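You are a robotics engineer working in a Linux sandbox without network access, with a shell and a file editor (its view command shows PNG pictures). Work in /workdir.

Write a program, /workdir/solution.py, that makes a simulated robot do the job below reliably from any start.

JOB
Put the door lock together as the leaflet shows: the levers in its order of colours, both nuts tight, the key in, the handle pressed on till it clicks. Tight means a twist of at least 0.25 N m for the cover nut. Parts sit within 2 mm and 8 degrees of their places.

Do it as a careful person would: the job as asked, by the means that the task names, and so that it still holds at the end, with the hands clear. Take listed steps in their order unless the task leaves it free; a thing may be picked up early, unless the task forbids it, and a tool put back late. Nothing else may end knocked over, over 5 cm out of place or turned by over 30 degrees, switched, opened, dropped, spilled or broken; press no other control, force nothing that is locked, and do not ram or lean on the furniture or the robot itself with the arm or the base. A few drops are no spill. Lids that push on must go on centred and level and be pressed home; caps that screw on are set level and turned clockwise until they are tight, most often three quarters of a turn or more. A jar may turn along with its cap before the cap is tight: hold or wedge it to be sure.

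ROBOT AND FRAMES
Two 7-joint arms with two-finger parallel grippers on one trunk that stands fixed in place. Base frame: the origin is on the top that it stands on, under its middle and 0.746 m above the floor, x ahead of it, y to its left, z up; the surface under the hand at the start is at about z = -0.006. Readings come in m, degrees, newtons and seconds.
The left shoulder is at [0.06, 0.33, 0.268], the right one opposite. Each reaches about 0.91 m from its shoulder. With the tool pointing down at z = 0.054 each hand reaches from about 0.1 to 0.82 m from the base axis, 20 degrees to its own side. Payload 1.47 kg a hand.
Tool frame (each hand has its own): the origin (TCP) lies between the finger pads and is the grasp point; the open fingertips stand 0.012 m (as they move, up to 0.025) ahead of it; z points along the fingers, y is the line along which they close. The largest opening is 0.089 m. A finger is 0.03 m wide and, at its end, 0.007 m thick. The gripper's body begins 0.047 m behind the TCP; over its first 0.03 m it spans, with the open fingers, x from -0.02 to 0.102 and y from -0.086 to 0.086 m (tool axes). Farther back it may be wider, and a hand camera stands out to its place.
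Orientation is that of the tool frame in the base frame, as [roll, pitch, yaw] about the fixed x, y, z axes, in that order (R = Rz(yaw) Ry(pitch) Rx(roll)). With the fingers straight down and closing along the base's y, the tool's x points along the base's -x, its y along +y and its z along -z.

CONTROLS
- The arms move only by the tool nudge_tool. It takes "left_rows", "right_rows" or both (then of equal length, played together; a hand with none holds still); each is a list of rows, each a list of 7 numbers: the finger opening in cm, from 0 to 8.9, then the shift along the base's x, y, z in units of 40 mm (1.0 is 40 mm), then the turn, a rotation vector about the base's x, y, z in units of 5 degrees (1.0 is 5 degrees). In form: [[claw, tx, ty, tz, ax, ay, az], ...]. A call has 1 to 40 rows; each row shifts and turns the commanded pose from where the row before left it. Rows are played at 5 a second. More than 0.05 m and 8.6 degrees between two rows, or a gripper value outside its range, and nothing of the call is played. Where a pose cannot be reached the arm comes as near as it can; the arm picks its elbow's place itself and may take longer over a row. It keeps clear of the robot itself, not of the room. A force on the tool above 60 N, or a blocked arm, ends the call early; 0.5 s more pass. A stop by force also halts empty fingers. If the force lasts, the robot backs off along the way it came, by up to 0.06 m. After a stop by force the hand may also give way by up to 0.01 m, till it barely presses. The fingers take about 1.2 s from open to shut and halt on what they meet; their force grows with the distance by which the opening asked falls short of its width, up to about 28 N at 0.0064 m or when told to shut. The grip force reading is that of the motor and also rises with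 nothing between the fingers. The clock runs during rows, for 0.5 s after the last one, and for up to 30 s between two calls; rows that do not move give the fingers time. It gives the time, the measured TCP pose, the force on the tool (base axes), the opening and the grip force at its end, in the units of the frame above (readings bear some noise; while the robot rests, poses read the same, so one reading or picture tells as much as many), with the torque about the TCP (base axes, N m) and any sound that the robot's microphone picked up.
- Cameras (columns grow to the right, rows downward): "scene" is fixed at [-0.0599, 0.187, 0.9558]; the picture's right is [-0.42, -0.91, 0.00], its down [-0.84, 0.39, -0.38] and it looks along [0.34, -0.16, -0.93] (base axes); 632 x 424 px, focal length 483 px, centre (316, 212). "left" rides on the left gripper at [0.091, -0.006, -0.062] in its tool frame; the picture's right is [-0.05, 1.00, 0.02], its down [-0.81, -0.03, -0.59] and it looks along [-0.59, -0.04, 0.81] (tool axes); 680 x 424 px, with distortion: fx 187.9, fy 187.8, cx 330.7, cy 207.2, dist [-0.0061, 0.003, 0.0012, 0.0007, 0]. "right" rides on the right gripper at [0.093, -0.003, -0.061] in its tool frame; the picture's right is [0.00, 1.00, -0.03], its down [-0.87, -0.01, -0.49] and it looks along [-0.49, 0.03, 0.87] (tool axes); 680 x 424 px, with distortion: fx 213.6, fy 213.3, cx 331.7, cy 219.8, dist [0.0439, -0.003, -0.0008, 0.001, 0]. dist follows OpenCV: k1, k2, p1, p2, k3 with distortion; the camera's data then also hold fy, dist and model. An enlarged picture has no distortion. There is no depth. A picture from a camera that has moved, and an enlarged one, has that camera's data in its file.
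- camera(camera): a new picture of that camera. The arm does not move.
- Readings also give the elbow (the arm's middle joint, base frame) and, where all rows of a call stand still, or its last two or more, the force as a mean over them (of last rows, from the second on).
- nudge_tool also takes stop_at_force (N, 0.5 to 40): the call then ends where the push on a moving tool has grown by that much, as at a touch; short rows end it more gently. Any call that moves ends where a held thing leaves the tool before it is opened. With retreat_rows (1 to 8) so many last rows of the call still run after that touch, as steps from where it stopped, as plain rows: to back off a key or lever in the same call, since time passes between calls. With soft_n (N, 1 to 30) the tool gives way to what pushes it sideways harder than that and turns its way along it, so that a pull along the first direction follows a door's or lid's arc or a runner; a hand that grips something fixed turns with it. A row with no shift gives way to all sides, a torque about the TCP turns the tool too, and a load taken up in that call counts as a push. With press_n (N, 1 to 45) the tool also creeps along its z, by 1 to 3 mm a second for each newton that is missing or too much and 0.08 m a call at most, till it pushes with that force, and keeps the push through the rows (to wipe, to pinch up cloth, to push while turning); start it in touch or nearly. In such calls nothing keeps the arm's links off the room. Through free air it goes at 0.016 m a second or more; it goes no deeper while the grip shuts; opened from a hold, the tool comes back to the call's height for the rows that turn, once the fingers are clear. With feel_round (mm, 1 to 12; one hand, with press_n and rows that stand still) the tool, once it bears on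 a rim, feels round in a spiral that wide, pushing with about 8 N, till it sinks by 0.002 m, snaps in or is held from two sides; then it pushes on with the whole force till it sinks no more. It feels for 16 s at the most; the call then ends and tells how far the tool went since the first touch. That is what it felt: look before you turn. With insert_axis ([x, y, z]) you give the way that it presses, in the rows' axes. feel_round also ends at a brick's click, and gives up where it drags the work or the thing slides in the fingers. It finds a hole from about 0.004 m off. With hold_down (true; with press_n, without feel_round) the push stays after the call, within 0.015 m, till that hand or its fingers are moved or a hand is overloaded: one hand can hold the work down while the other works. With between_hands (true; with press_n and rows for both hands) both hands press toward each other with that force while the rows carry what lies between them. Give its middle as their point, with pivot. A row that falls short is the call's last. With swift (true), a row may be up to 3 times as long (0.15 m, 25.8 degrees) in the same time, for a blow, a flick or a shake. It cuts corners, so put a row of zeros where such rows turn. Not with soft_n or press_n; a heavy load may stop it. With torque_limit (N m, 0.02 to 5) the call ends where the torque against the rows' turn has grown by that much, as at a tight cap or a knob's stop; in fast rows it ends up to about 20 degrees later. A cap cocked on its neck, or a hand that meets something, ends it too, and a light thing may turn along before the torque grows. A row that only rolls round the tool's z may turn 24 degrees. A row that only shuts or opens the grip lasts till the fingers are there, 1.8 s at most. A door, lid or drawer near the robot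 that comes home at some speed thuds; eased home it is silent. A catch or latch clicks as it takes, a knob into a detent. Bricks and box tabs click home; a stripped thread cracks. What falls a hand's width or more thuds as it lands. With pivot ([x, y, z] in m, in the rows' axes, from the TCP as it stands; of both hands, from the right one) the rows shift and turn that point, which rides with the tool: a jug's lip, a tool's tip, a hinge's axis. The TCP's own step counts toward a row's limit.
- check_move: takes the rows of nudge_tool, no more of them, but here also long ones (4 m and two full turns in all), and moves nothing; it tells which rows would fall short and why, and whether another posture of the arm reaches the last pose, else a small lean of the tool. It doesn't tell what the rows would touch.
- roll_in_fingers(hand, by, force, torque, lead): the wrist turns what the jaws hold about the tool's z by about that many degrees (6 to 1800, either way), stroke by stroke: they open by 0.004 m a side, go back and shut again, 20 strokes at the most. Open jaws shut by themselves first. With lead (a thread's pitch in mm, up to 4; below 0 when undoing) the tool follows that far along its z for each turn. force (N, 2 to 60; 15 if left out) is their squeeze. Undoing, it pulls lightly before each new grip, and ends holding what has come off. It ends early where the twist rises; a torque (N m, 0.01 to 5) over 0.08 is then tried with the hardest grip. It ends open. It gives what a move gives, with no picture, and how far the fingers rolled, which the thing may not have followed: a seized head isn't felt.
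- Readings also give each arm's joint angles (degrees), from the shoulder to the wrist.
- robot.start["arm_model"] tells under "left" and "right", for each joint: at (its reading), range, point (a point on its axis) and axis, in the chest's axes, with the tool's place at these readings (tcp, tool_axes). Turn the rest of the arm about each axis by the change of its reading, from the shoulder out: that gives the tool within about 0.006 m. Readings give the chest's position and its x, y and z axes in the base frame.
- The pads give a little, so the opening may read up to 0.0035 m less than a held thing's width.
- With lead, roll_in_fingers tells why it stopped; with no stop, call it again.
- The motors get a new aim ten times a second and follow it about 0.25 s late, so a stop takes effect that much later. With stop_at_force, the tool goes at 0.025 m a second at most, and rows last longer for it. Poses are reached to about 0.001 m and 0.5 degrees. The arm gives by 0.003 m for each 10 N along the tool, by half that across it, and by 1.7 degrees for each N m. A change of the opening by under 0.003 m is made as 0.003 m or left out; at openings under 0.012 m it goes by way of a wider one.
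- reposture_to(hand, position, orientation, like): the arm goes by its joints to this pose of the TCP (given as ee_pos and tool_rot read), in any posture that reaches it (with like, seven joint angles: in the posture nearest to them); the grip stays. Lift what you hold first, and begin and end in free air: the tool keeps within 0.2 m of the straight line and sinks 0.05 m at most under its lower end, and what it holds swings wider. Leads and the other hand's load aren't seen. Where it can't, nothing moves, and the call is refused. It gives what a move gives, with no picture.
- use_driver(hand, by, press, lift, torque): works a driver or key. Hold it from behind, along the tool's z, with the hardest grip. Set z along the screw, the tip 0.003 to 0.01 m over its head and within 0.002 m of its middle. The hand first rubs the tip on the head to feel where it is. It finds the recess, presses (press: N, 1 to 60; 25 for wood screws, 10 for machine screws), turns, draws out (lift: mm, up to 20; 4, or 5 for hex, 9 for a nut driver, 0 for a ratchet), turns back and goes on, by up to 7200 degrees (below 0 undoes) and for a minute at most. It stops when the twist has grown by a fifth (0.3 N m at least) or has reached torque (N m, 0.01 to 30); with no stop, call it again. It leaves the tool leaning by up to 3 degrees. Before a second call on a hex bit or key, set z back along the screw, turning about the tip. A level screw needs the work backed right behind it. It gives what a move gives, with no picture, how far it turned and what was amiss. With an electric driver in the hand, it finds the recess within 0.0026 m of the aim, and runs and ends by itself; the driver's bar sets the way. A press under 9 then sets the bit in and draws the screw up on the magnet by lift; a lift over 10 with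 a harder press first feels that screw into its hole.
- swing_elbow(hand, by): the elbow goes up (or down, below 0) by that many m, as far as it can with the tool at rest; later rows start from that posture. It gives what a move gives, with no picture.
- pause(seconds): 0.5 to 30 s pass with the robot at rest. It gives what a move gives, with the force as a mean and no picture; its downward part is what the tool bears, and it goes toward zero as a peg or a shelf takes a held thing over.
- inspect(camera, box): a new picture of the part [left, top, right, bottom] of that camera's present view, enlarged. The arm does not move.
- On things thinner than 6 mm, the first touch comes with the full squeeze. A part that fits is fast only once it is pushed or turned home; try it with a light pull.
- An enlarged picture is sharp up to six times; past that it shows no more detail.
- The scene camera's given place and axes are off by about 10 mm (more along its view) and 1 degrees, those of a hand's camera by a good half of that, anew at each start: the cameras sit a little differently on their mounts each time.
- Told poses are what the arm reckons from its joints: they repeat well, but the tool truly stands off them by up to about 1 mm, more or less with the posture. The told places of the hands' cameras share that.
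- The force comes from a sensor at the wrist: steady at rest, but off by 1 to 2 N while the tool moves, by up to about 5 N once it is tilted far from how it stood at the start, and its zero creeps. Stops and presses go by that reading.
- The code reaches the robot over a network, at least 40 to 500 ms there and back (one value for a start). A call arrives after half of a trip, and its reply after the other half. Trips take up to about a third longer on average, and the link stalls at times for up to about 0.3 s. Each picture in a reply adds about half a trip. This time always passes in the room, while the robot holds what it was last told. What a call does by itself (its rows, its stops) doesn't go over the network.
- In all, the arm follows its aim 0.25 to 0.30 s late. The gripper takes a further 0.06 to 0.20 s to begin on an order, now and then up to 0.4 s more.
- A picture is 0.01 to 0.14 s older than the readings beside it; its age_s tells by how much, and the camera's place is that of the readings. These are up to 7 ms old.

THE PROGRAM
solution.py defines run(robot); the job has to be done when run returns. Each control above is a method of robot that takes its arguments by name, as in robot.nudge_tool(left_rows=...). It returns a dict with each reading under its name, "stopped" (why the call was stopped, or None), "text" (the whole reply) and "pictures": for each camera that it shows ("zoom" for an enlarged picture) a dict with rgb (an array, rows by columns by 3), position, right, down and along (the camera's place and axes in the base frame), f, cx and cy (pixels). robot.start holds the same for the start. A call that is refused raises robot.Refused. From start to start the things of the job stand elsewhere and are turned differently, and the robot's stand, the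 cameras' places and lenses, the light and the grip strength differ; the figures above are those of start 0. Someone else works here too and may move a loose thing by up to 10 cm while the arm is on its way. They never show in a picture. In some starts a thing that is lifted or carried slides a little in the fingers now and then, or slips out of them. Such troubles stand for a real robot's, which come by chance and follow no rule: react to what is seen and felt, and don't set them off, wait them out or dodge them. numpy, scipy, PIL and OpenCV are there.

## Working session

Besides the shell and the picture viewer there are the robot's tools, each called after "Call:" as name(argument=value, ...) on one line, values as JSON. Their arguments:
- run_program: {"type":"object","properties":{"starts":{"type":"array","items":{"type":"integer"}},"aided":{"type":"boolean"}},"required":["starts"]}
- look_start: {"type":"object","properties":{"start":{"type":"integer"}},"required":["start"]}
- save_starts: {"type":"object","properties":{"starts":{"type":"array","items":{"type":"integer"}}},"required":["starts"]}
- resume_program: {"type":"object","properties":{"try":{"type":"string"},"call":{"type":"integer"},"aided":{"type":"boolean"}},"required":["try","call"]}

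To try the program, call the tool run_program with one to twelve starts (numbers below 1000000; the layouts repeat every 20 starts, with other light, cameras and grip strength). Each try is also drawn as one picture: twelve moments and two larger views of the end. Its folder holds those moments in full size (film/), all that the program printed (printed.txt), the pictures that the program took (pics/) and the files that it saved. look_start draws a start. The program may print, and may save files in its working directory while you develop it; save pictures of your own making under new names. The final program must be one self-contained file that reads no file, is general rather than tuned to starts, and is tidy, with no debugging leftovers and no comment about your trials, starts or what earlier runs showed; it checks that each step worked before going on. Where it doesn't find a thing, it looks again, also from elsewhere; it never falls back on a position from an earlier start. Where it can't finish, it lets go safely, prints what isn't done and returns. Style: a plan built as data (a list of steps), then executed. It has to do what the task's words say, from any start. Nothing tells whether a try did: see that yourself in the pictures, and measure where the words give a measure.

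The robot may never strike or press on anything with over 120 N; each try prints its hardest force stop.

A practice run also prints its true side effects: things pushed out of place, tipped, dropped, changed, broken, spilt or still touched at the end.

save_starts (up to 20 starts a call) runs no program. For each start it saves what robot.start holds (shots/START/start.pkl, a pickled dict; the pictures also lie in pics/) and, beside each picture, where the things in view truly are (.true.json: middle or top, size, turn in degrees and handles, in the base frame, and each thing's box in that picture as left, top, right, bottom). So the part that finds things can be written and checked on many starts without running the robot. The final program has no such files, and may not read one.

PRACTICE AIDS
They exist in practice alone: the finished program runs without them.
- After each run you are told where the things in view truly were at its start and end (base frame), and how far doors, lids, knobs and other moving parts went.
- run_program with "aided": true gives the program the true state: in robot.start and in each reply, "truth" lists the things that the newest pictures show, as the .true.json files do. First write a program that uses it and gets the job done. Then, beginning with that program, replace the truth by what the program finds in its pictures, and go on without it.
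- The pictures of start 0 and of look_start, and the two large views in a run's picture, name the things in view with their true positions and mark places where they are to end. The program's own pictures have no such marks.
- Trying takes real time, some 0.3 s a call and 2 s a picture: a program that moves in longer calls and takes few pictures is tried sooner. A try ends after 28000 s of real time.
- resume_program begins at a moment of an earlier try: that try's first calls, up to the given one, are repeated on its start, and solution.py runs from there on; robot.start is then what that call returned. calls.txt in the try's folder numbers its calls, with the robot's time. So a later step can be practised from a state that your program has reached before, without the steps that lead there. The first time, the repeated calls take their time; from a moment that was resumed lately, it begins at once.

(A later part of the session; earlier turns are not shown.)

```bash
cd /workdir && ls src dev && wc -l src/*
```

```text
dev:
__pycache__
a.png
b.png
ba.py
full.py
hooks.py
kin0.py
ld.py
leaf.pkl
lg.sh
lib0.py
lock.py
m0.png
m1.py
m1.txt
m11.npy
m12.png
m18.png
m2.py
m3.py
m4.py
m6.png
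meas.py
mfit.py
mk.sh
mont.py
o1.txt
o2.txt
ortho0.py
r1.py
r2.py
r3.py
r4.py
r5.py
resume.tpl
scores.py
sph.py
sum.sh
survey_data.py
t1.py
t10.py
t11.py
t2.py
t3.py
t4.py
t5.py
t6.py
t7.py
t8.py
t9.py
tn.py
tp.py
tr.py
tt20.pkl
tt21.pkl
tt22.pkl
tt23.pkl
tt24.pkl
tt25.pkl
tt26.pkl
tt27.pkl
tt28.pkl
tt29.pkl
tt30.pkl
tt31.pkl
tt32.pkl
tt33.pkl
tt34.pkl
tt35.pkl
tt36.pkl
tt37.pkl
tt38.pkl
tt39.pkl
x11.npy

src:
10_geometry.py
20_kinematics.py
30_shapes.py
35_drawings.py
40_vision.py
45_search.py
50_room.py
55_arm.py
60_parts.py
65_bench.py
70_steps.py
75_nuts.py
80_plan.py
   75 src/10_geometry.py
   80 src/20_kinematics.py
  168 src/30_shapes.py
  147 src/35_drawings.py
  159 src/40_vision.py
   89 src/45_search.py
  110 src/50_room.py
  186 src/55_arm.py
  130 src/60_parts.py
  286 src/65_bench.py
  288 src/70_steps.py
  134 src/75_nuts.py
   83 src/80_plan.py
 1935 total
```

```bash
cd /workdir && cat src/50_room.py src/55_arm.py
```

```text
# ---------------------------------------------------------------- room for the arms

CLUTTER = 85.0
HOVER = 100.0
BODY_MARGIN = 18.0
UNSEEN_LEAFLET = pose(430, 0, 0, -90) @ LEAFLET_SLOPE, (-900, 0, -300), (900, 330, 0)
HOME = {"left": np.array([5.0, -20, 0, 70, 0, 130, 0]), "right": np.array([-40.0, -35, 20, 80, 0, 135, 0])}
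PARKED = {hand: arm_spheres(other, HOME[other])[:2] for hand, other in (HANDS, HANDS[::-1])}


def box_distance(points, low, high):
    """Distance from an upright box, negative inside it."""
    beyond = np.maximum(np.subtract(low, points), np.subtract(points, high))
    return norm(np.maximum(beyond, 0)) + np.minimum(beyond.max(-1), 0)


def sphere_gap(centres, radii, others, other_radii, axis=(-1, -2)):
    """The least gap between two sets of spheres; with axis -1, for each of the first set."""
    squares = ((centres ** 2).sum(-1)[..., None] + (others ** 2).sum(-1)[..., None, :]
               - 2 * centres @ np.swapaxes(others, -1, -2))
    return (np.sqrt(np.maximum(squares, 0)) - radii[:, None] - other_radii).min(axis)


def joint_path(*stations):
    return np.vstack([np.linspace(a, b, int(np.abs(b - a).max() / 5) + 3) for a, b in itertools.pairwise(stations)])


@dataclass
class Room:
    """What the arms keep clear of. Walls are taken to stand just beyond what has been seen of the table."""
    table: float = -5.0
    right: float = -440.0
    back: float = 660.0
    blocks: dict = field(default_factory=lambda: {"leaflet": UNSEEN_LEAFLET})
    refused: list = field(default_factory=list)

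    def distance(self, points):
        pole = norm(points[..., :2] - (-40, 0)) - np.where(points[..., 2] < 110, 65, 45)
        gaps = [points[..., 1] - self.right, self.back - points[..., 0], pole]
        return np.min(gaps + [box_distance(apply(inv(T), points), *ends) for T, *ends in self.blocks.values()], axis=0)

    def clearance(self, hand, q, load=None):
        """How near an arm comes to the room or the robot. A load, as points on the tool, also clears the clutter."""
        centres, radii, links = arm_spheres(hand, q)
        arm, near, far = (links > 0) & (links < 7), links < 2, links > 4
        padded = radii + np.where(links < 8, BODY_MARGIN, BODY_MARGIN / 2)
        gaps = [(self.distance(centres) - radii)[..., (links > 0) & (links < 8)].min(-1),
                (centres[..., arm, 2] - radii[arm]).min(-1) - self.table - CLUTTER,
                sphere_gap(centres[..., far, :], padded[far], centres[..., near, :], radii[near]),
                sphere_gap(centres, padded, *PARKED[hand])]
        if load is not None:
            tool = link_poses(hand, q)[-1]
            points = load @ np.swapaxes(tool[..., :3, :3], -1, -2) + tool[..., None, :3, 3]
            gaps += [self.distance(points).min(-1), 4 * (points[..., 2].min(-1) - self.table - CLUTTER),
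                     sphere_gap(points, np.zeros(len(load)), centres[..., near, :], radii[near])]
        return np.min(gaps, axis=0)

    def strain(self, hand, q):
        """How awkward each posture is; infinite where it would touch something."""
        gap = self.clearance(hand, q)
        spare = np.c_[np.minimum(q - JOINT_LOW, JOINT_HIGH - q), q[:, 3] - 23]
        cost = (q[:, 2] ** 2 + q[:, 4] ** 2) / 80 ** 2 + 5 * np.exp(-spare / 12).sum(1) + 8 * np.exp(-gap / 20)
        cost += 6 * (q[:, 5] < 0)
        cost += sum(20 * (norm((q - posture)[:, :6]) < 30) for side, posture in self.refused if side == hand)
        return np.where(gap > 5, cost, np.inf)

    def best_posture(self, hand, high, low=None):
        """The strain and joint angles at tool pose `high`, from which the tool can go straight on to `low`."""
        q = postures(hand, high)
        below = q if low is None else postures(hand, low)
        if not len(q) or not len(below):
            return np.inf, None
        jump = np.abs(q[:, None] - below)[..., [0, 2, 4, 6]].max(-1)
        cost = (self.strain(hand, q) + (self.strain(hand, below) + (jump / 25) ** 4).min(1)) / 2
        return cost.min(), q[cost.argmin()]


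def route(room, hand, start, goal, load, other=None):
    """Postures that lead from start to goal, each reached by turning all joints evenly, or None."""
    def gaps(q):
        gap = room.clearance(hand, q, load)
        return gap if other is None else np.minimum(gap, sphere_gap(*arm_spheres(hand, q)[:2], *other))

    def free(a, b):
        path = joint_path(a, b)
        trail = link_poses(hand, path)[-1][:, :3, 3]
        chord = np.linspace(trail[0], trail[-1], 20)
        if norm(trail[:, None] - chord).min(1).max() > 170 or trail[:, 2].min() < chord[:, 2].min() - 40:
            return False
        gap = gaps(path)
        gone = np.arange(len(gap)) - 2
        return np.all(gap >= np.minimum(15, np.minimum(gap[0] + gone, gap[-1] + gone[::-1])))

    if other is not None and sphere_gap(*arm_spheres(hand, goal)[:2], *other) < 0:
        return None
    if free(start, goal):
        return [goal]
    lifts = np.array([(0, -up, 0, -out, 0, up + out, 0) for up, out in ((6, 0), (3, 10), (15, 0), (10, 20), (25, -10))])
    lifted = (np.linspace(start, goal, 5)[:, None] + lifts).reshape(-1, 7)
    scatter = np.random.default_rng(0).normal(size=(24, *lifted.shape)) * np.linspace(5, 40, 24)[:, None, None]
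    vias = np.vstack([lifted, np.r_[start[:6], goal[6]], np.r_[goal[:6], start[6]], *(lifted + scatter)])
    trees = [[start]], [[goal]]
    for via in vias[gaps(vias) > 15]:
        nearest = [sorted(tree, key=lambda way: 40 * len(way) + norm(way[-1] - via))[:3] for tree in trees]
        out, back = ways = [next((way + [via] for way in some if free(way[-1], via)), None) for some in nearest]
        if out and back:
            return out[1:] + back[-2::-1]
        for tree, way in zip(trees, ways):
            tree += [way] if way else []
    return None
# ---------------------------------------------------------------- driving an arm

WIDE_OPEN = 89.0
BARE_HAND = np.array([(x, y, 25.0) for x in (-16, 16) for y in (-45, 45)] + [(102, 0, -47)])


class Setback(Exception):
    """Something went wrong that a fresh attempt may mend."""


def camera_pose(picture):
    T = pose(*1000 * np.asarray(picture["position"]))
    T[:3, :3] = Rotation.from_matrix(np.c_[picture["right"], picture["down"], picture["along"]]).as_matrix()
    return T


class Arm:
    """One arm with its gripper and its camera."""

    def __init__(self, robot, hand, readings, room):
        self.robot, self.hand, self.readings, self.room = robot, hand, readings, room
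        self.other = self.part = self.hold = self.held = self.source = None
        self.aim = self.tool = self.told_pose()
        self.opening, self.calibrated, self.pressing, self.clicked = WIDE_OPEN, False, False, False
        self.lens = robot.camera(camera=hand)["pictures"][hand]
        self.told_mount = self.mount = inv(self.tool) @ camera_pose(self.lens)

    def reading(self, name):
        return np.array(self.readings[f"{self.hand}_{name}"], float)

    def told_pose(self):
        T = pose(*1000 * self.reading("ee_pos"))
        T[:3, :3] = Rotation.from_euler("xyz", self.reading("tool_rot"), degrees=True).as_matrix()
        return T

    @property
    def joints(self):
        return self.reading("joint angles") * JOINT_SIGN[self.hand]

    @property
    def gap(self):
        return 1000 * float(self.reading("finger_gap"))

    @property
    def holding(self):
        return self.part is not None and self.gap > max(self.hold.width - 4, self.opening + 1.2)

    @property
    def load(self):
        """Points of the hand and of what it holds, in the tool's frame."""
        return BARE_HAND if self.part is None else np.vstack([BARE_HAND, apply(self.held, self.part.shape.sample(40))])

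    def call(self, control, **arguments):
        try:
            reply = getattr(self.robot, control)(**arguments)
        except self.robot.Refused as refusal:
            raise Setback(f"the robot refused {control}: {refusal}") from refusal
        self.readings.update(reply)
        self.tool = self.told_pose()
        self.clicked |= bool(re.search("heard.*(snap|click)", reply["text"]))
        return reply

    def move(self, *targets, step=25.0, turn=8.0, **options):
        """Goes straight through the tool poses, by at most `step` and `turn` a row."""
        rows = []
        for a, b in itertools.pairwise((self.aim, *targets)):
            shift, swing = b[:3, 3] - a[:3, 3], turn_of(b @ inv(a))
            n = int(max(norm(shift) / step, norm(swing) / turn)) + 1
            rows += [[self.opening / 10, *(shift / 40 / n).tolist(), *(swing / 5 / n).tolist()]] * n
        for first in range(0, len(rows), 40):
            reply = self.call("nudge_tool", **{f"{self.hand}_rows": rows[first:first + 40]}, **options)
            if reply["stopped"]:
                break
        miss = np.inf if reply["stopped"] or "press_n" in options else norm((self.tool - targets[-1])[:3, 3])
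        self.aim = targets[-1] if miss < 10 else self.tool
        if miss > 20 and not options:
            raise Setback(f"the {self.hand} hand did not get there: {reply['stopped'] or 'out of reach'}")
        return reply

    def creep(self, target, force=4.0, step=1.0):
        """Goes toward a pose until it touches something; tells whether it did."""
        return bool(self.move(target, step=step, stop_at_force=force)["stopped"])

    def lower(self, depth, force=4.0, step=1.0):
        return self.creep(pose(z=-depth) @ self.aim, force, step)

    def weigh(self):
        self.call("pause", seconds=0.6)
        return -self.reading("ft_force")[2]

    def press(self, force, rows=1, **options):
        """Pushes straight down."""
        self.pressing = True
        self.move(*[self.aim] * rows, press_n=force, insert_axis=[0, 0, -1], **options)

    def lift_off(self):
        """Ends a push; the arm has sprung under it, so the tool only follows after a while."""
        start = self.tool[2, 3]
        for _ in range(8):
            if self.pressing:
                self.move(pose(z=15) @ self.aim, step=5)
                self.pressing = self.tool[2, 3] < start + 10

    def rise(self):
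        """Lifts the hand and its load straight up, clear of the things on the table."""
        self.lift_off()
        lack = self.room.table + HOVER - apply(self.aim, self.load)[:, 2].min()
        if lack > 1:
            self.move(*(pose(z=lack * share) @ self.aim for share in np.linspace(0.2, 1, int(lack / 15) + 2) ** 2))

    def grip(self, opening):
        if opening != self.opening:
            self.opening = float(opening)
            self.call("nudge_tool", **{f"{self.hand}_rows": [[self.opening / 10] + [0.0] * 6]})

    def follow(self, stations):
        """Turns the joints evenly from one posture to the next; a long stretch that is refused is halved."""
        for q in stations:
            T = link_poses(self.hand, q)[-1]
            try:
                reply = self.call("reposture_to", hand=self.hand, position=(T[:3, 3] / 1000).tolist(),
                                  orientation=Rotation.from_matrix(T[:3, :3]).as_euler("xyz", degrees=True).tolist(),
                                  like=(q * JOINT_SIGN[self.hand]).tolist())
            except Setback:
                if norm(q - self.joints) < 40:
                    raise
                self.follow([(self.joints + q) / 2, q])
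                continue
            self.aim = self.tool if reply["stopped"] else T
            if reply["stopped"]:
                raise Setback(f"the {self.hand} arm was stopped: {reply['stopped']}")

    def go(self, goal):
        """Goes to a posture through free air; one that it cannot get to is shunned from then on."""
        other = arm_spheres(self.other.hand, self.other.joints)[:2]
        stations = route(self.room, self.hand, self.joints, goal, self.load, other)
        try:
            if not stations:
                raise Setback(f"the {self.hand} arm finds no free way")
            self.follow(stations)
        except Setback:
            self.room.refused.append((self.hand, goal))
            raise

    def park(self):
        if norm(self.joints - HOME[self.hand]) > 20:
            self.go(HOME[self.hand])

    def travel(self, goal):
        """Goes to a posture once the other arm is out of the way."""
        self.other.park()
        self.go(goal)

    def look(self, points, margin=1.1):
        """An enlarged picture that holds as many of the points as the camera sees."""
        lens = self.lens
        ahead = apply(inv(self.tool @ self.mount), points)
        ahead = np.clip(ahead / np.maximum(ahead[:, 2:], 1), -2, 2)
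        matrix = np.array([[lens["f"], 0, lens["cx"]], [0, lens.get("fy", lens["f"]), lens["cy"]], [0, 0, 1]])
        uv = cv2.projectPoints(ahead, np.zeros(3), np.zeros(3), matrix, np.array(lens.get("dist", [0] * 5), float))[0]
        size = np.array(lens["rgb"].shape[1::-1])
        low, high = np.clip([uv.min((0, 1)), uv.max((0, 1))], 0, size)
        half = size * np.clip(margin * ((high - low) / size).max(), 1 / 6, 0.9) / 2
        middle = np.clip((low + high) / 2, half, size - half)
        frame = np.rint(np.r_[middle - half, middle + half]).astype(int).tolist()
        picture = self.call("inspect", camera=self.hand, box=frame)["pictures"]["zoom"]
        self.tool = tool = camera_pose(picture) @ inv(self.told_mount)
        return View(picture["rgb"], tool @ self.mount, picture["f"], np.array([picture["cx"], picture["cy"]]) - 0.5,
                    draw_fingers(self.gap).weighted(0).moved(tool), tool)

    def calibrate(self):
        """Finds how the camera truly sits on the hand from pictures of the fingers."""
        if self.calibrated:
            return
        self.grip(WIDE_OPEN)
        fingers = draw_fingers(self.gap)
        points = fingers.edges[:, :3]
        views = [replace(self.look(apply(self.tool, points[side * points[:, 1] > 0]), 1.4), screens=Shape())
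                 for side in (-1, 1)]
        tool, slack = views[-1].tool, (4, 4, 4, 0.6, 0.6, 0.6)
        starts = (tool @ pose(*shift) for shift in itertools.product((-9, -3, 3, 9), repeat=3))
        best = max((fit(fingers, start, views, slack, 8) for start in starts), key=lambda f: f.score)
        best = fit(fingers, best.pose, views, slack, 1)
        if best.score < 0.55:
            raise Setback(f"the {self.hand} camera cannot make out the fingers")
        self.mount, self.calibrated = inv(best.pose) @ tool @ self.mount, True
```

```bash
cd /workdir && cat src/60_parts.py src/65_bench.py
```

```text
# ---------------------------------------------------------------- the parts, their grips and their seats

LEVER_HUES = {"red": 355, "yellow": 45, "green": 120, "blue": 222}
LEVERS = [f"{which} lever" for which in ("first", "second", "third", "fourth")]
LEVER_LABEL = np.array([(x, y, LEVER_THICKNESS) for x in range(11, 22, 2) for y in range(-4, 7, 2)])
FACES = {"z": pose(), "-z": DOWN, "x": rotation(1, -90), "-x": rotation(1, 90), "y": rotation(0, 90),
         "-y": rotation(0, -90)}


@dataclass
class Grip:
    """The point between the fingertips and the tool's heading, in a part's frame, and the width that is held.

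    A tool that leans, toward its camera if by more than zero, holds the part with the fingers' lower corners.
    """
    frame: np.ndarray
    width: float
    lean: float = 0.0

    @property
    def tool(self):
        side = np.sign(self.lean)
        leaning = pose(2 * side, 0, 4) @ rotation(1, self.lean) @ pose(-11.85 * side, 0, -4)
        return self.frame @ leaning @ DOWN @ pose(z=-fingertip(self.width))


def grips(point, width, *headings):
    return [Grip(pose(*point, heading), width) for heading in headings]


def resized(T, size):
    return pose(*T[:3, 3] * (size - 1)) @ T


@dataclass(eq=False)
class Part:
    """A thing on the table.

    seat: its place in the case's frame; entry: the height in that frame at which it may first touch on its way in;
    period: the turn after which it looks the same, 0 if it is round; rest: its height over the table at the start;
    faces: its axes that may point up after a fall; berth: middle and radius of the area on the stand where it waits;
    socketed: it stands in a hole there; flat: the fingertips feel for what it lies on; drop: how far over its seat
    the fingers run out of room; mate: the part that it goes onto; wobble: how far it may lean; play: how far from
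    its seat it may seem to be when it has been set in; weight: the most that it weighs, in N.
    """
    name: str
    shape: Shape
    seat: np.ndarray = field(default_factory=pose)
    entry: float = RIM
    grips: list = ()
    period: float = 360
    rest: float = 0.0
    faces: str = "z -z"
    berth: tuple = None
    socketed: bool = False
    flat: bool = False
    drop: float = 0.0
    mate: str = None
    coiled: bool = False
    wobble: float = 0.4
    play: float = 2.0
    weight: float = 5.0
    colour: str = None
    place: np.ndarray = None
    fitted: np.ndarray = None
    lost: bool = True
    handled: bool = False

    def scaled(self, size):
        return replace(self, shape=self.shape.scaled(size), seat=resized(self.seat, size), entry=self.entry * size,
                       grips=[Grip(resized(grip.frame, size), grip.width * size) for grip in self.grips],
                       rest=self.rest * size, berth=self.berth and tuple(size * np.array(self.berth)))

    def alike(self, T):
        """The poses in which it looks as it does in T."""
        return [T @ pose(yaw=yaw) for yaw in range(0, 360, self.period or 15)]

    def nearest(self, T, like):
        """Of the poses that look like T, the one that is turned most like another."""
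        return min(self.alike(T), key=lambda option: abs(yaw_of(inv(option) @ like)))

    def colour_fits(self, T, views):
        """Whether its label, if it has one, shows the right colour at this pose."""
        label = apply(T, LEVER_LABEL)
        return self.colour in (None, colour_of(max(views, key=lambda view: view.merit(label).sum()).colours(label)))

    def seated(self, T):
        """Whether a pose in the case's frame is its seat."""
        off = inv(self.nearest(self.seat, T)) @ T
        turn = max(tilt_of(off), abs(yaw_of(off)) if self.period else 0)
        return norm(apply(off, self.shape.middle) - self.shape.middle) < self.play and turn < 2.2 * self.play


def list_parts(size):
    parts = [
        Part("case", draw_case(), wobble=0.1),
        Part("stand", draw_stand(), wobble=0.1),
        Part("cover", draw_cover(), pose(z=RIM), 39.5,
             grips((4, -5.8, 3.8), 15.13, 0, 180) + grips((7.7, -3, 3.8), 32.63, 90, -90), rest=15.5),
        Part("latch bolt", draw_latch(), pose(56.4, 31.0, FLOOR), RIM, grips((14.8, -1.5, 10.5), 29.63, 90, -90),
             faces="z -z y -y"),
        Part("dead bolt", draw_dead_bolt(), pose(52.2, -11.65, FLOOR), RIM, grips((16.75, 0, 6), 33.5, 90, -90),
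             faces="z -z y -y"),
        *(Part(name, draw_lever(), pose(*PIVOT, 6.2 + layer * LEVER_THICKNESS), RIM, grips((41, 0, 0.2), 24.9, 0, 180),
               rest=15, faces="z", flat=True) for layer, name in enumerate(LEVERS)),
        Part("rose", draw_rose(), pose(*HUB, LID), 59.4, grips((0, 0, 1.2), 40.6, 0), 0, flat=True, mate="spindle"),
        Part("follower", draw_follower(), pose(*HUB, FLOOR), RIM,
             grips((0, 0, 16), 18.3, 0, 180) + grips((0, 0, 20), 18.3, *range(30, 360, 60)), faces="z -z x -x"),
        *(Part(f"{which} nut", draw_nut(), pose(*stud, LID + THREAD), 39.5, grips((0, 0, 12), 22.9, 0), 0,
               faces="z -z x", play=3) for which, stud in zip(("first", "second"), STUDS)),
        Part("spacer", draw_spacer(), pose(*PIVOT, 17.2), RIM, grips((0, 0, 0.6), 15.56, 0), 0, faces="z", flat=True),
        Part("handle", draw_handle(), pose(*HUB, 35.4), 59.4, grips((-12, 0, 31), 17.8, 0, 180), rest=STAND_TOP,
             faces="y -y", berth=(15, 30, 40), mate="spindle", wobble=1.5, play=7, weight=1.2),
        Part("spring", draw_spring(), pose(41.7, 26.1, 14.1), 28, grips((0, 0, -2.6), 27.4, 90), 180, rest=26.3,
             faces="z", berth=(50, -16, 38), drop=10, coiled=True, play=7),
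        Part("key", draw_key(), pose(*KEYWAY, FLOOR), LID, grips((0, 0, 52), 4.6, 90, -90), rest=2.9, faces="x -x",
             berth=(-14.75, -18.35, 5), socketed=True, mate="cover", wobble=2, play=3, weight=0.25),
        Part("spindle", draw_spindle(), pose(*HUB, FLOOR), LID, grips((0, 0, 43), 7.68, 0), 90, rest=2.9, faces="x",
             berth=(-67.7, -18.3, 5), socketed=True, mate="follower", wobble=2, play=3, weight=0.25),
    ]
    return {part.name: part.scaled(size) for part in parts}


def colour_of(pixels):
    """The lever colour that the pixels show, if any."""
    if len(pixels):
        hue, saturation, _ = cv2.cvtColor(np.float32([[np.median(pixels, axis=0)]]), cv2.COLOR_RGB2HSV)[0, 0]
        if saturation > 0.08:
            return min(LEVER_HUES, key=lambda colour: abs(wrap(hue - LEVER_HUES[colour])))
    return None
# ---------------------------------------------------------------- finding things on the bench

SURVEY_X, SURVEY_HEIGHT = 330.0, 400.0
GLIMPSED, FOUND, CONFIRMED = 0.3, 0.42, 0.5
LEDGES = 0, 8, 16, 24, 32


class Defeat(Exception):
    """The job cannot be finished."""


def overhead(x, y, z, yaws=range(0, 360, 30)):
    """Camera poses that look straight down; at yaw 0 the hand is on the camera's left."""
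    return [pose(x, y, z, yaw + 180) @ DOWN for yaw in yaws]


def around(point, reach):
    return np.array([(*corner, 0) for corner in rectangle(-reach, reach, -reach, reach)]) + point


class Bench:
    """The two arms, and what is known of the things on the table."""

    def __init__(self, robot):
        self.room, self.size, self.parts, self.views = Room(), 1.0, list_parts(1.0), []
        readings = dict(robot.start)
        left, right = self.arms = [Arm(robot, hand, readings, self.room) for hand in HANDS]
        left.other, right.other = right, left
        centres, radii, _ = arm_spheres(right.hand, right.joints)
        self.room.right = min(self.room.right, (centres[:, 1] - radii).min())

    @property
    def case(self):
        return self.parts["case"]

    @property
    def stand(self):
        return self.parts["stand"]

    @property
    def loose(self):
        return [part for part in self.parts.values() if not part.lost and part.fitted is None]

    def assembly(self, but=None):
        """The case with what is in it so far, in the case's frame."""
        return sum((part.shape.moved(part.fitted).weighted(0.5) for part in self.parts.values()
                    if part.fitted is not None and part is not but), self.case.shape)

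    def surroundings(self, but=None):
        """All things other than one."""
        shapes = [part.shape.moved(part.place) for part in self.loose if part not in (but, self.case)]
        return sum(shapes, self.assembly(but).moved(self.case.place))

    def look_of(self, part):
        return self.assembly() if part is self.case else part.shape

    def berth(self, part):
        return self.stand.place @ pose(*part.berth[:2], part.rest)

    def berthed(self, part):
        """Whether a part waits in its place on the stand."""
        if not part.berth or part.place is None or self.stand.place is None:
            return False
        off = inv(self.berth(part)) @ part.place
        return norm(off[:2, 3]) < part.berth[2] + 3 and abs(off[2, 3]) < 6 and tilt_of(off) < 15

    def over_case(self, part):
        edges = self.case.shape.edges[:, :2]
        return box_distance(apply(inv(self.case.place) @ part.place, part.shape.middle)[:2], edges.min(0), edges.max(0)) < 0

    def accept(self, part):
        """Counts a part as fitted if it lies in its seat; tells whether it does."""
        if part.fitted is None and part.seated(inv(self.case.place) @ part.place):
            part.fitted = inv(self.case.place) @ part.place
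        return part.fitted is not None

    def note(self, part, place):
        if part is self.stand:
            for other in list(filter(self.berthed, self.parts.values())):
                other.place = place @ inv(part.place) @ other.place
        part.place, part.lost = place, False

    def visit(self, cameras):
        """Brings the hand that gets there most easily to one of the camera poses."""
        options = [(*self.room.best_posture(arm.hand, camera @ inv(arm.mount)), arm)
                   for camera in cameras for arm in self.arms if arm.part is None]
        options = [(cost + norm(q - arm.joints) / 300, q, arm) for cost, q, arm in options if cost < np.inf]
        for _, q, arm in sorted(options, key=lambda option: option[0])[:4]:
            with contextlib.suppress(Setback):
                arm.travel(q)
                arm.grip(WIDE_OPEN)
                arm.calibrate()
                return arm
        raise Setback("no camera gets to where it should look")

    def hover(self, point, height):
        """Brings a camera over a point, or else part of the way there from the case."""
        for x, y in np.linspace(point[:2], self.case.place[:2, 3], 5)[:3]:
            with contextlib.suppress(Setback):
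                return self.visit(overhead(x, y, self.room.table + height))
        raise Setback("no camera gets to where it should look")

    def sweep(self, x, y, yaws):
        """Pictures of a strip across the table, if a camera gets over it."""
        with contextlib.suppress(Setback):
            arm = self.visit(overhead(x, y, SURVEY_HEIGHT, yaws))
            for across, along in itertools.product(((-340, 20), (-20, 340)), ((-300, -50), (-70, 180))):
                tile = [(*corner, SURVEY_HEIGHT) for corner in rectangle(*across, *along)]
                self.views.append(arm.look(apply(arm.tool @ arm.mount, tile), 1.0))

    def close_chart(self, point, reach, cell):
        """A chart of the table round a point, from fresh pictures."""
        point = np.r_[point[:2], self.room.table + 20]
        arm = self.hover(point, 300)
        views = [arm.look(around(corner, 0.6 * reach), 1.0) for corner in around(point, reach / 2)]
        return Chart(views, point - reach, point + reach, cell)

    def may_lie(self, part, points):
        """Which points a part may lie at: not on its twin, nor on other things unless it has been handled."""
        sheet, *corners = self.room.blocks["leaflet"]
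        free = (self.room.distance(points) > -60) & (box_distance(apply(inv(sheet), points), *corners) > 3)
        for other in self.parts.values():
            twin = not part.colour and np.array_equal(other.shape.edges, part.shape.edges)
            if other is not part and not other.lost and (twin or other.fitted is None and not part.handled):
                place = other.place if other.fitted is None else self.case.place @ other.fitted
                edges = other.shape.edges[:, :2]
                free &= box_distance(apply(inv(place), points)[..., :2], edges.min(0), edges.max(0)) > 2
        return free

    def sightings(self, part, chart):
        """What looks like a part on a chart, the likeliest first. One that was handled may have fallen anyhow."""
        table, found = self.room.table, []
        if part.berth and not self.stand.lost:
            berth = self.berth(part)
            found += chart.candidates(part.shape, berth[2, 3], yaw_of(berth) + np.array([-45, 45]), 8,
                                      lambda points: norm(points - berth[:3, 3]) < part.berth[2])
        rests = [(pose(), height) for height in {0, part.rest} if not part.berth]
        if part.handled:
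            rests = [(FACES[face], ledge - apply(FACES[face], part.shape.surface())[:, 2].min())
                     for face, ledge in itertools.product(part.faces.split(), LEDGES)]
        for face, height in rests:
            yaws = 0, 360 if tilt_of(face) else part.period
            found += [replace(f, pose=f.pose @ face) for f in chart.candidates(
                self.look_of(part).moved(face), table + height, yaws, 6, lambda points: self.may_lie(part, points))]
        return sorted((f for f in found if f.score > GLIMPSED and part.colour_fits(f.pose, chart.views)),
                      key=lambda f: -f.score)

    def find(self, part, chart):
        for found in self.sightings(part, chart)[:1]:
            if found.score > FOUND:
                self.note(part, found.pose)

    def confirm(self, part, guess):
        """Measures a part from two places close over it; tells whether it is there."""
        shape = self.look_of(part)
        arm = self.hover(apply(guess, shape.middle), 235)
        views = []
        for tool in [arm.aim @ pose(y=side) for side in (-30, 30)]:
            arm.move(tool)
            views.append(arm.look(apply(guess, shape.sample(200)), 1.3))
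        lean, tip = (6, 14) if part.handled else (part.wobble, 0)
        found = match(shape, guess, views, (3, 3, 4, lean, lean, 4), (0, 0, 7, tip, tip, 0))
        if found.score > CONFIRMED and part.colour_fits(found.pose, views):
            self.note(part, found.pose)
        return not part.lost

    def seek(self, part):
        """Looks for a lost part, first round where it was last and then all over the bench."""
        last = apply(self.case.place if part.place is None else part.place, part.shape.middle)[:2]
        spots = [(x, self.case.place[1, 3] + y) for x in (190, 440) for y in (-400, -130, 130, 400)]
        tried = []
        for spot in [last, *sorted(spots, key=lambda spot: norm(spot - last))]:
            with contextlib.suppress(Setback):
                limit = len(tried) + 3
                for found in self.sightings(part, self.close_chart(spot, 180, 1.0)):
                    points = apply(found.pose, part.shape.sample(10))
                    if len(tried) < limit and all(norm(points - other).max() > 10 for other in tried):
                        tried.append(points)
                        if self.confirm(part, found.pose):
                            self.fence()
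                            return
            part.handled = bool(part.grips)
        raise Defeat(f"the {part.name} is nowhere to be found")

    def fence(self):
        """Keeps the arms from whatever stands to the left of this job's things, and from the wall to their right."""
        left = max(apply(part.place, part.shape.middle)[1] for part in self.parts.values() if not part.lost)
        sheet, low, high = UNSEEN_LEAFLET
        self.room.blocks["other leaflet"] = sheet, low, (-left - 70, *high[1:])
        self.room.blocks["other job"] = pose(), (130, left + 70, -50), (700, 1200, self.room.table + CLUTTER)


def find_case(bench):
    """Finds the case; seen from several heights, it tells the parts' size and the table's height."""
    room, shape = bench.room, draw_case()
    shift = len(bench.views)
    for y, yaw in ((250, 180), (20, 0), (-190, 0)):
        bench.sweep(SURVEY_X - shift, y - 2 * shift, [yaw])
    chart = Chart(bench.views, (10, -800), (640, 540), 2.5)
    rough = chart.candidates(shape, room.table, height_slack=6, stretch=0.03)[0]
    if rough.score < FOUND:
        raise Setback("the case is not to be found")
    x, y, room.table = rough.pose[:3, 3]
    room.right = min(room.right, y - 100)
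    lows = [pose(x, y, room.table + 85, yaw) @ pose(-15) @ DOWN for yaw in range(0, 360, 30)]
    cost, q, arm, low = min(((*room.best_posture(arm.hand, pose(z=120) @ low, low), arm, low)
                             for arm in bench.arms for low in lows), key=lambda option: option[0])
    if cost == np.inf:
        raise Setback("the case is out of reach")
    arm.travel(q)
    arm.calibrate()
    found, eyes, rays = rough, [], []
    for height in (120, 80, 40, 0):
        arm.move(pose(z=height) @ low)
        view = arm.look(apply(rough.pose, shape.sample(200)))
        for reach in (8, 5, 3):
            found = fit(shape.scaled(rough.size), found.pose, [view], (4, 4, 4, 0.5, 0.5, 2), reach)
        if found.score < CONFIRMED:
            raise Setback("the case is not where it was seen")
        eyes.append(view.camera[:3, 3])
        rays.append(found.pose[:3, 3] - eyes[-1])
    spread = rays - np.mean(rays, axis=0)
    stretch = -np.sum(spread * eyes) / np.sum(spread ** 2)
    if (eyes + stretch * np.array(rays)).std(0).max() > 1.5:
        raise Setback("the case moved while it was measured")
    x, y, room.table = eyes[-1] + stretch * rays[-1]
    bench.size = stretch * rough.size
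    bench.parts = list_parts(bench.size)
    bench.note(bench.case, pose(x, y, room.table, yaw_of(found.pose)))
    arm.rise()
    if y < -100:
        bench.sweep(SURVEY_X, room.right + 60, [0])


def find_leaflet(bench, y):
    """Looks for the leaflet from in front of it; gives the arm that looks, and the sheet's pose and size."""
    arm = bench.visit([pose(320, y, 380, -90) @ rotation(0, 48) @ DOWN @ pose(yaw=roll)
                       for roll in (0, 30, 150, 180, 210, 330)])
    views = [arm.look(apply(arm.tool @ arm.mount, around((x, 0, 400), 200)), 1.0) for x in (-160, 160)]
    chart, room, fits = Chart(bench.views + views, (400, y - 400), (760, y + 400), 2.5), bench.room, []
    for size in np.arange(0.8, 1.2, 0.02):
        sheet = draw_leaflet().scaled(size)
        for guess in chart.search(Shape(sheet.edges[sheet.edges[:, 2] < 175 * size]), room.table, (-120, -60), 2):
            found = fit(sheet, guess, views, (4, 4, 1, 0.3, 0.3, 2), 8, 0.01)
            fits.append(replace(found, size=size * found.size))
    best = max(fits, key=lambda found: found.score * min(found.seen, 500))
    if best.score < 0.62:
        raise Setback("the leaflet is not to be found")
    sheet = best.pose @ LEAFLET_SLOPE
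    room.blocks["leaflet"] = sheet, best.size * np.array([-222, 0, -300]), best.size * np.array([222, 322, 0])
    room.back = apply(sheet, (0, 322 * best.size, 0))[0] + 20
    return arm, sheet, best.size


def read_leaflet(bench):
    """Reads the order of the levers' colours from the leaflet's panels, from as many places as it takes."""
    order = [None] * len(LEVERS)
    for shift in (0, 60, -60, 150, -150):
        with contextlib.suppress(Setback):
            arm, sheet, size = find_leaflet(bench, bench.case.place[1, 3] + shift)
            for k, label in enumerate(LEAFLET_LABELS):
                patch = apply(sheet, size * np.vstack([around((*label, 0), reach) for reach in (0.5, 1, 1.5, 2, 2.5)]))
                order[k] = colour_of(arm.look(patch).colours(patch)) or order[k]
            if set(order) == set(LEVER_HUES):
                for name, colour in zip(LEVERS, order):
                    bench.parts[name].colour = colour
                return
    raise Defeat("the leaflet's colours cannot be read")


def find_parts(bench):
    y = bench.case.place[1, 3]
    chart = Chart(bench.views, (10, y - 520), (640, y + 520))
    for part in bench.parts.values():
        if part.lost and not part.berth:
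            bench.find(part, chart)
    bench.fence()
    bench.room.right = min(bench.room.right, bench.surroundings().edges[:, 1].min() - 130)
    if bench.stand.lost:
        bench.seek(bench.stand)
    chart = bench.close_chart(apply(bench.stand.place, (0, 10, 0)), 125, 0.7)
    for part in bench.parts.values():
        if part is bench.stand or part.berth:
            bench.find(part, chart)
        if part.lost:
            bench.seek(part)
```

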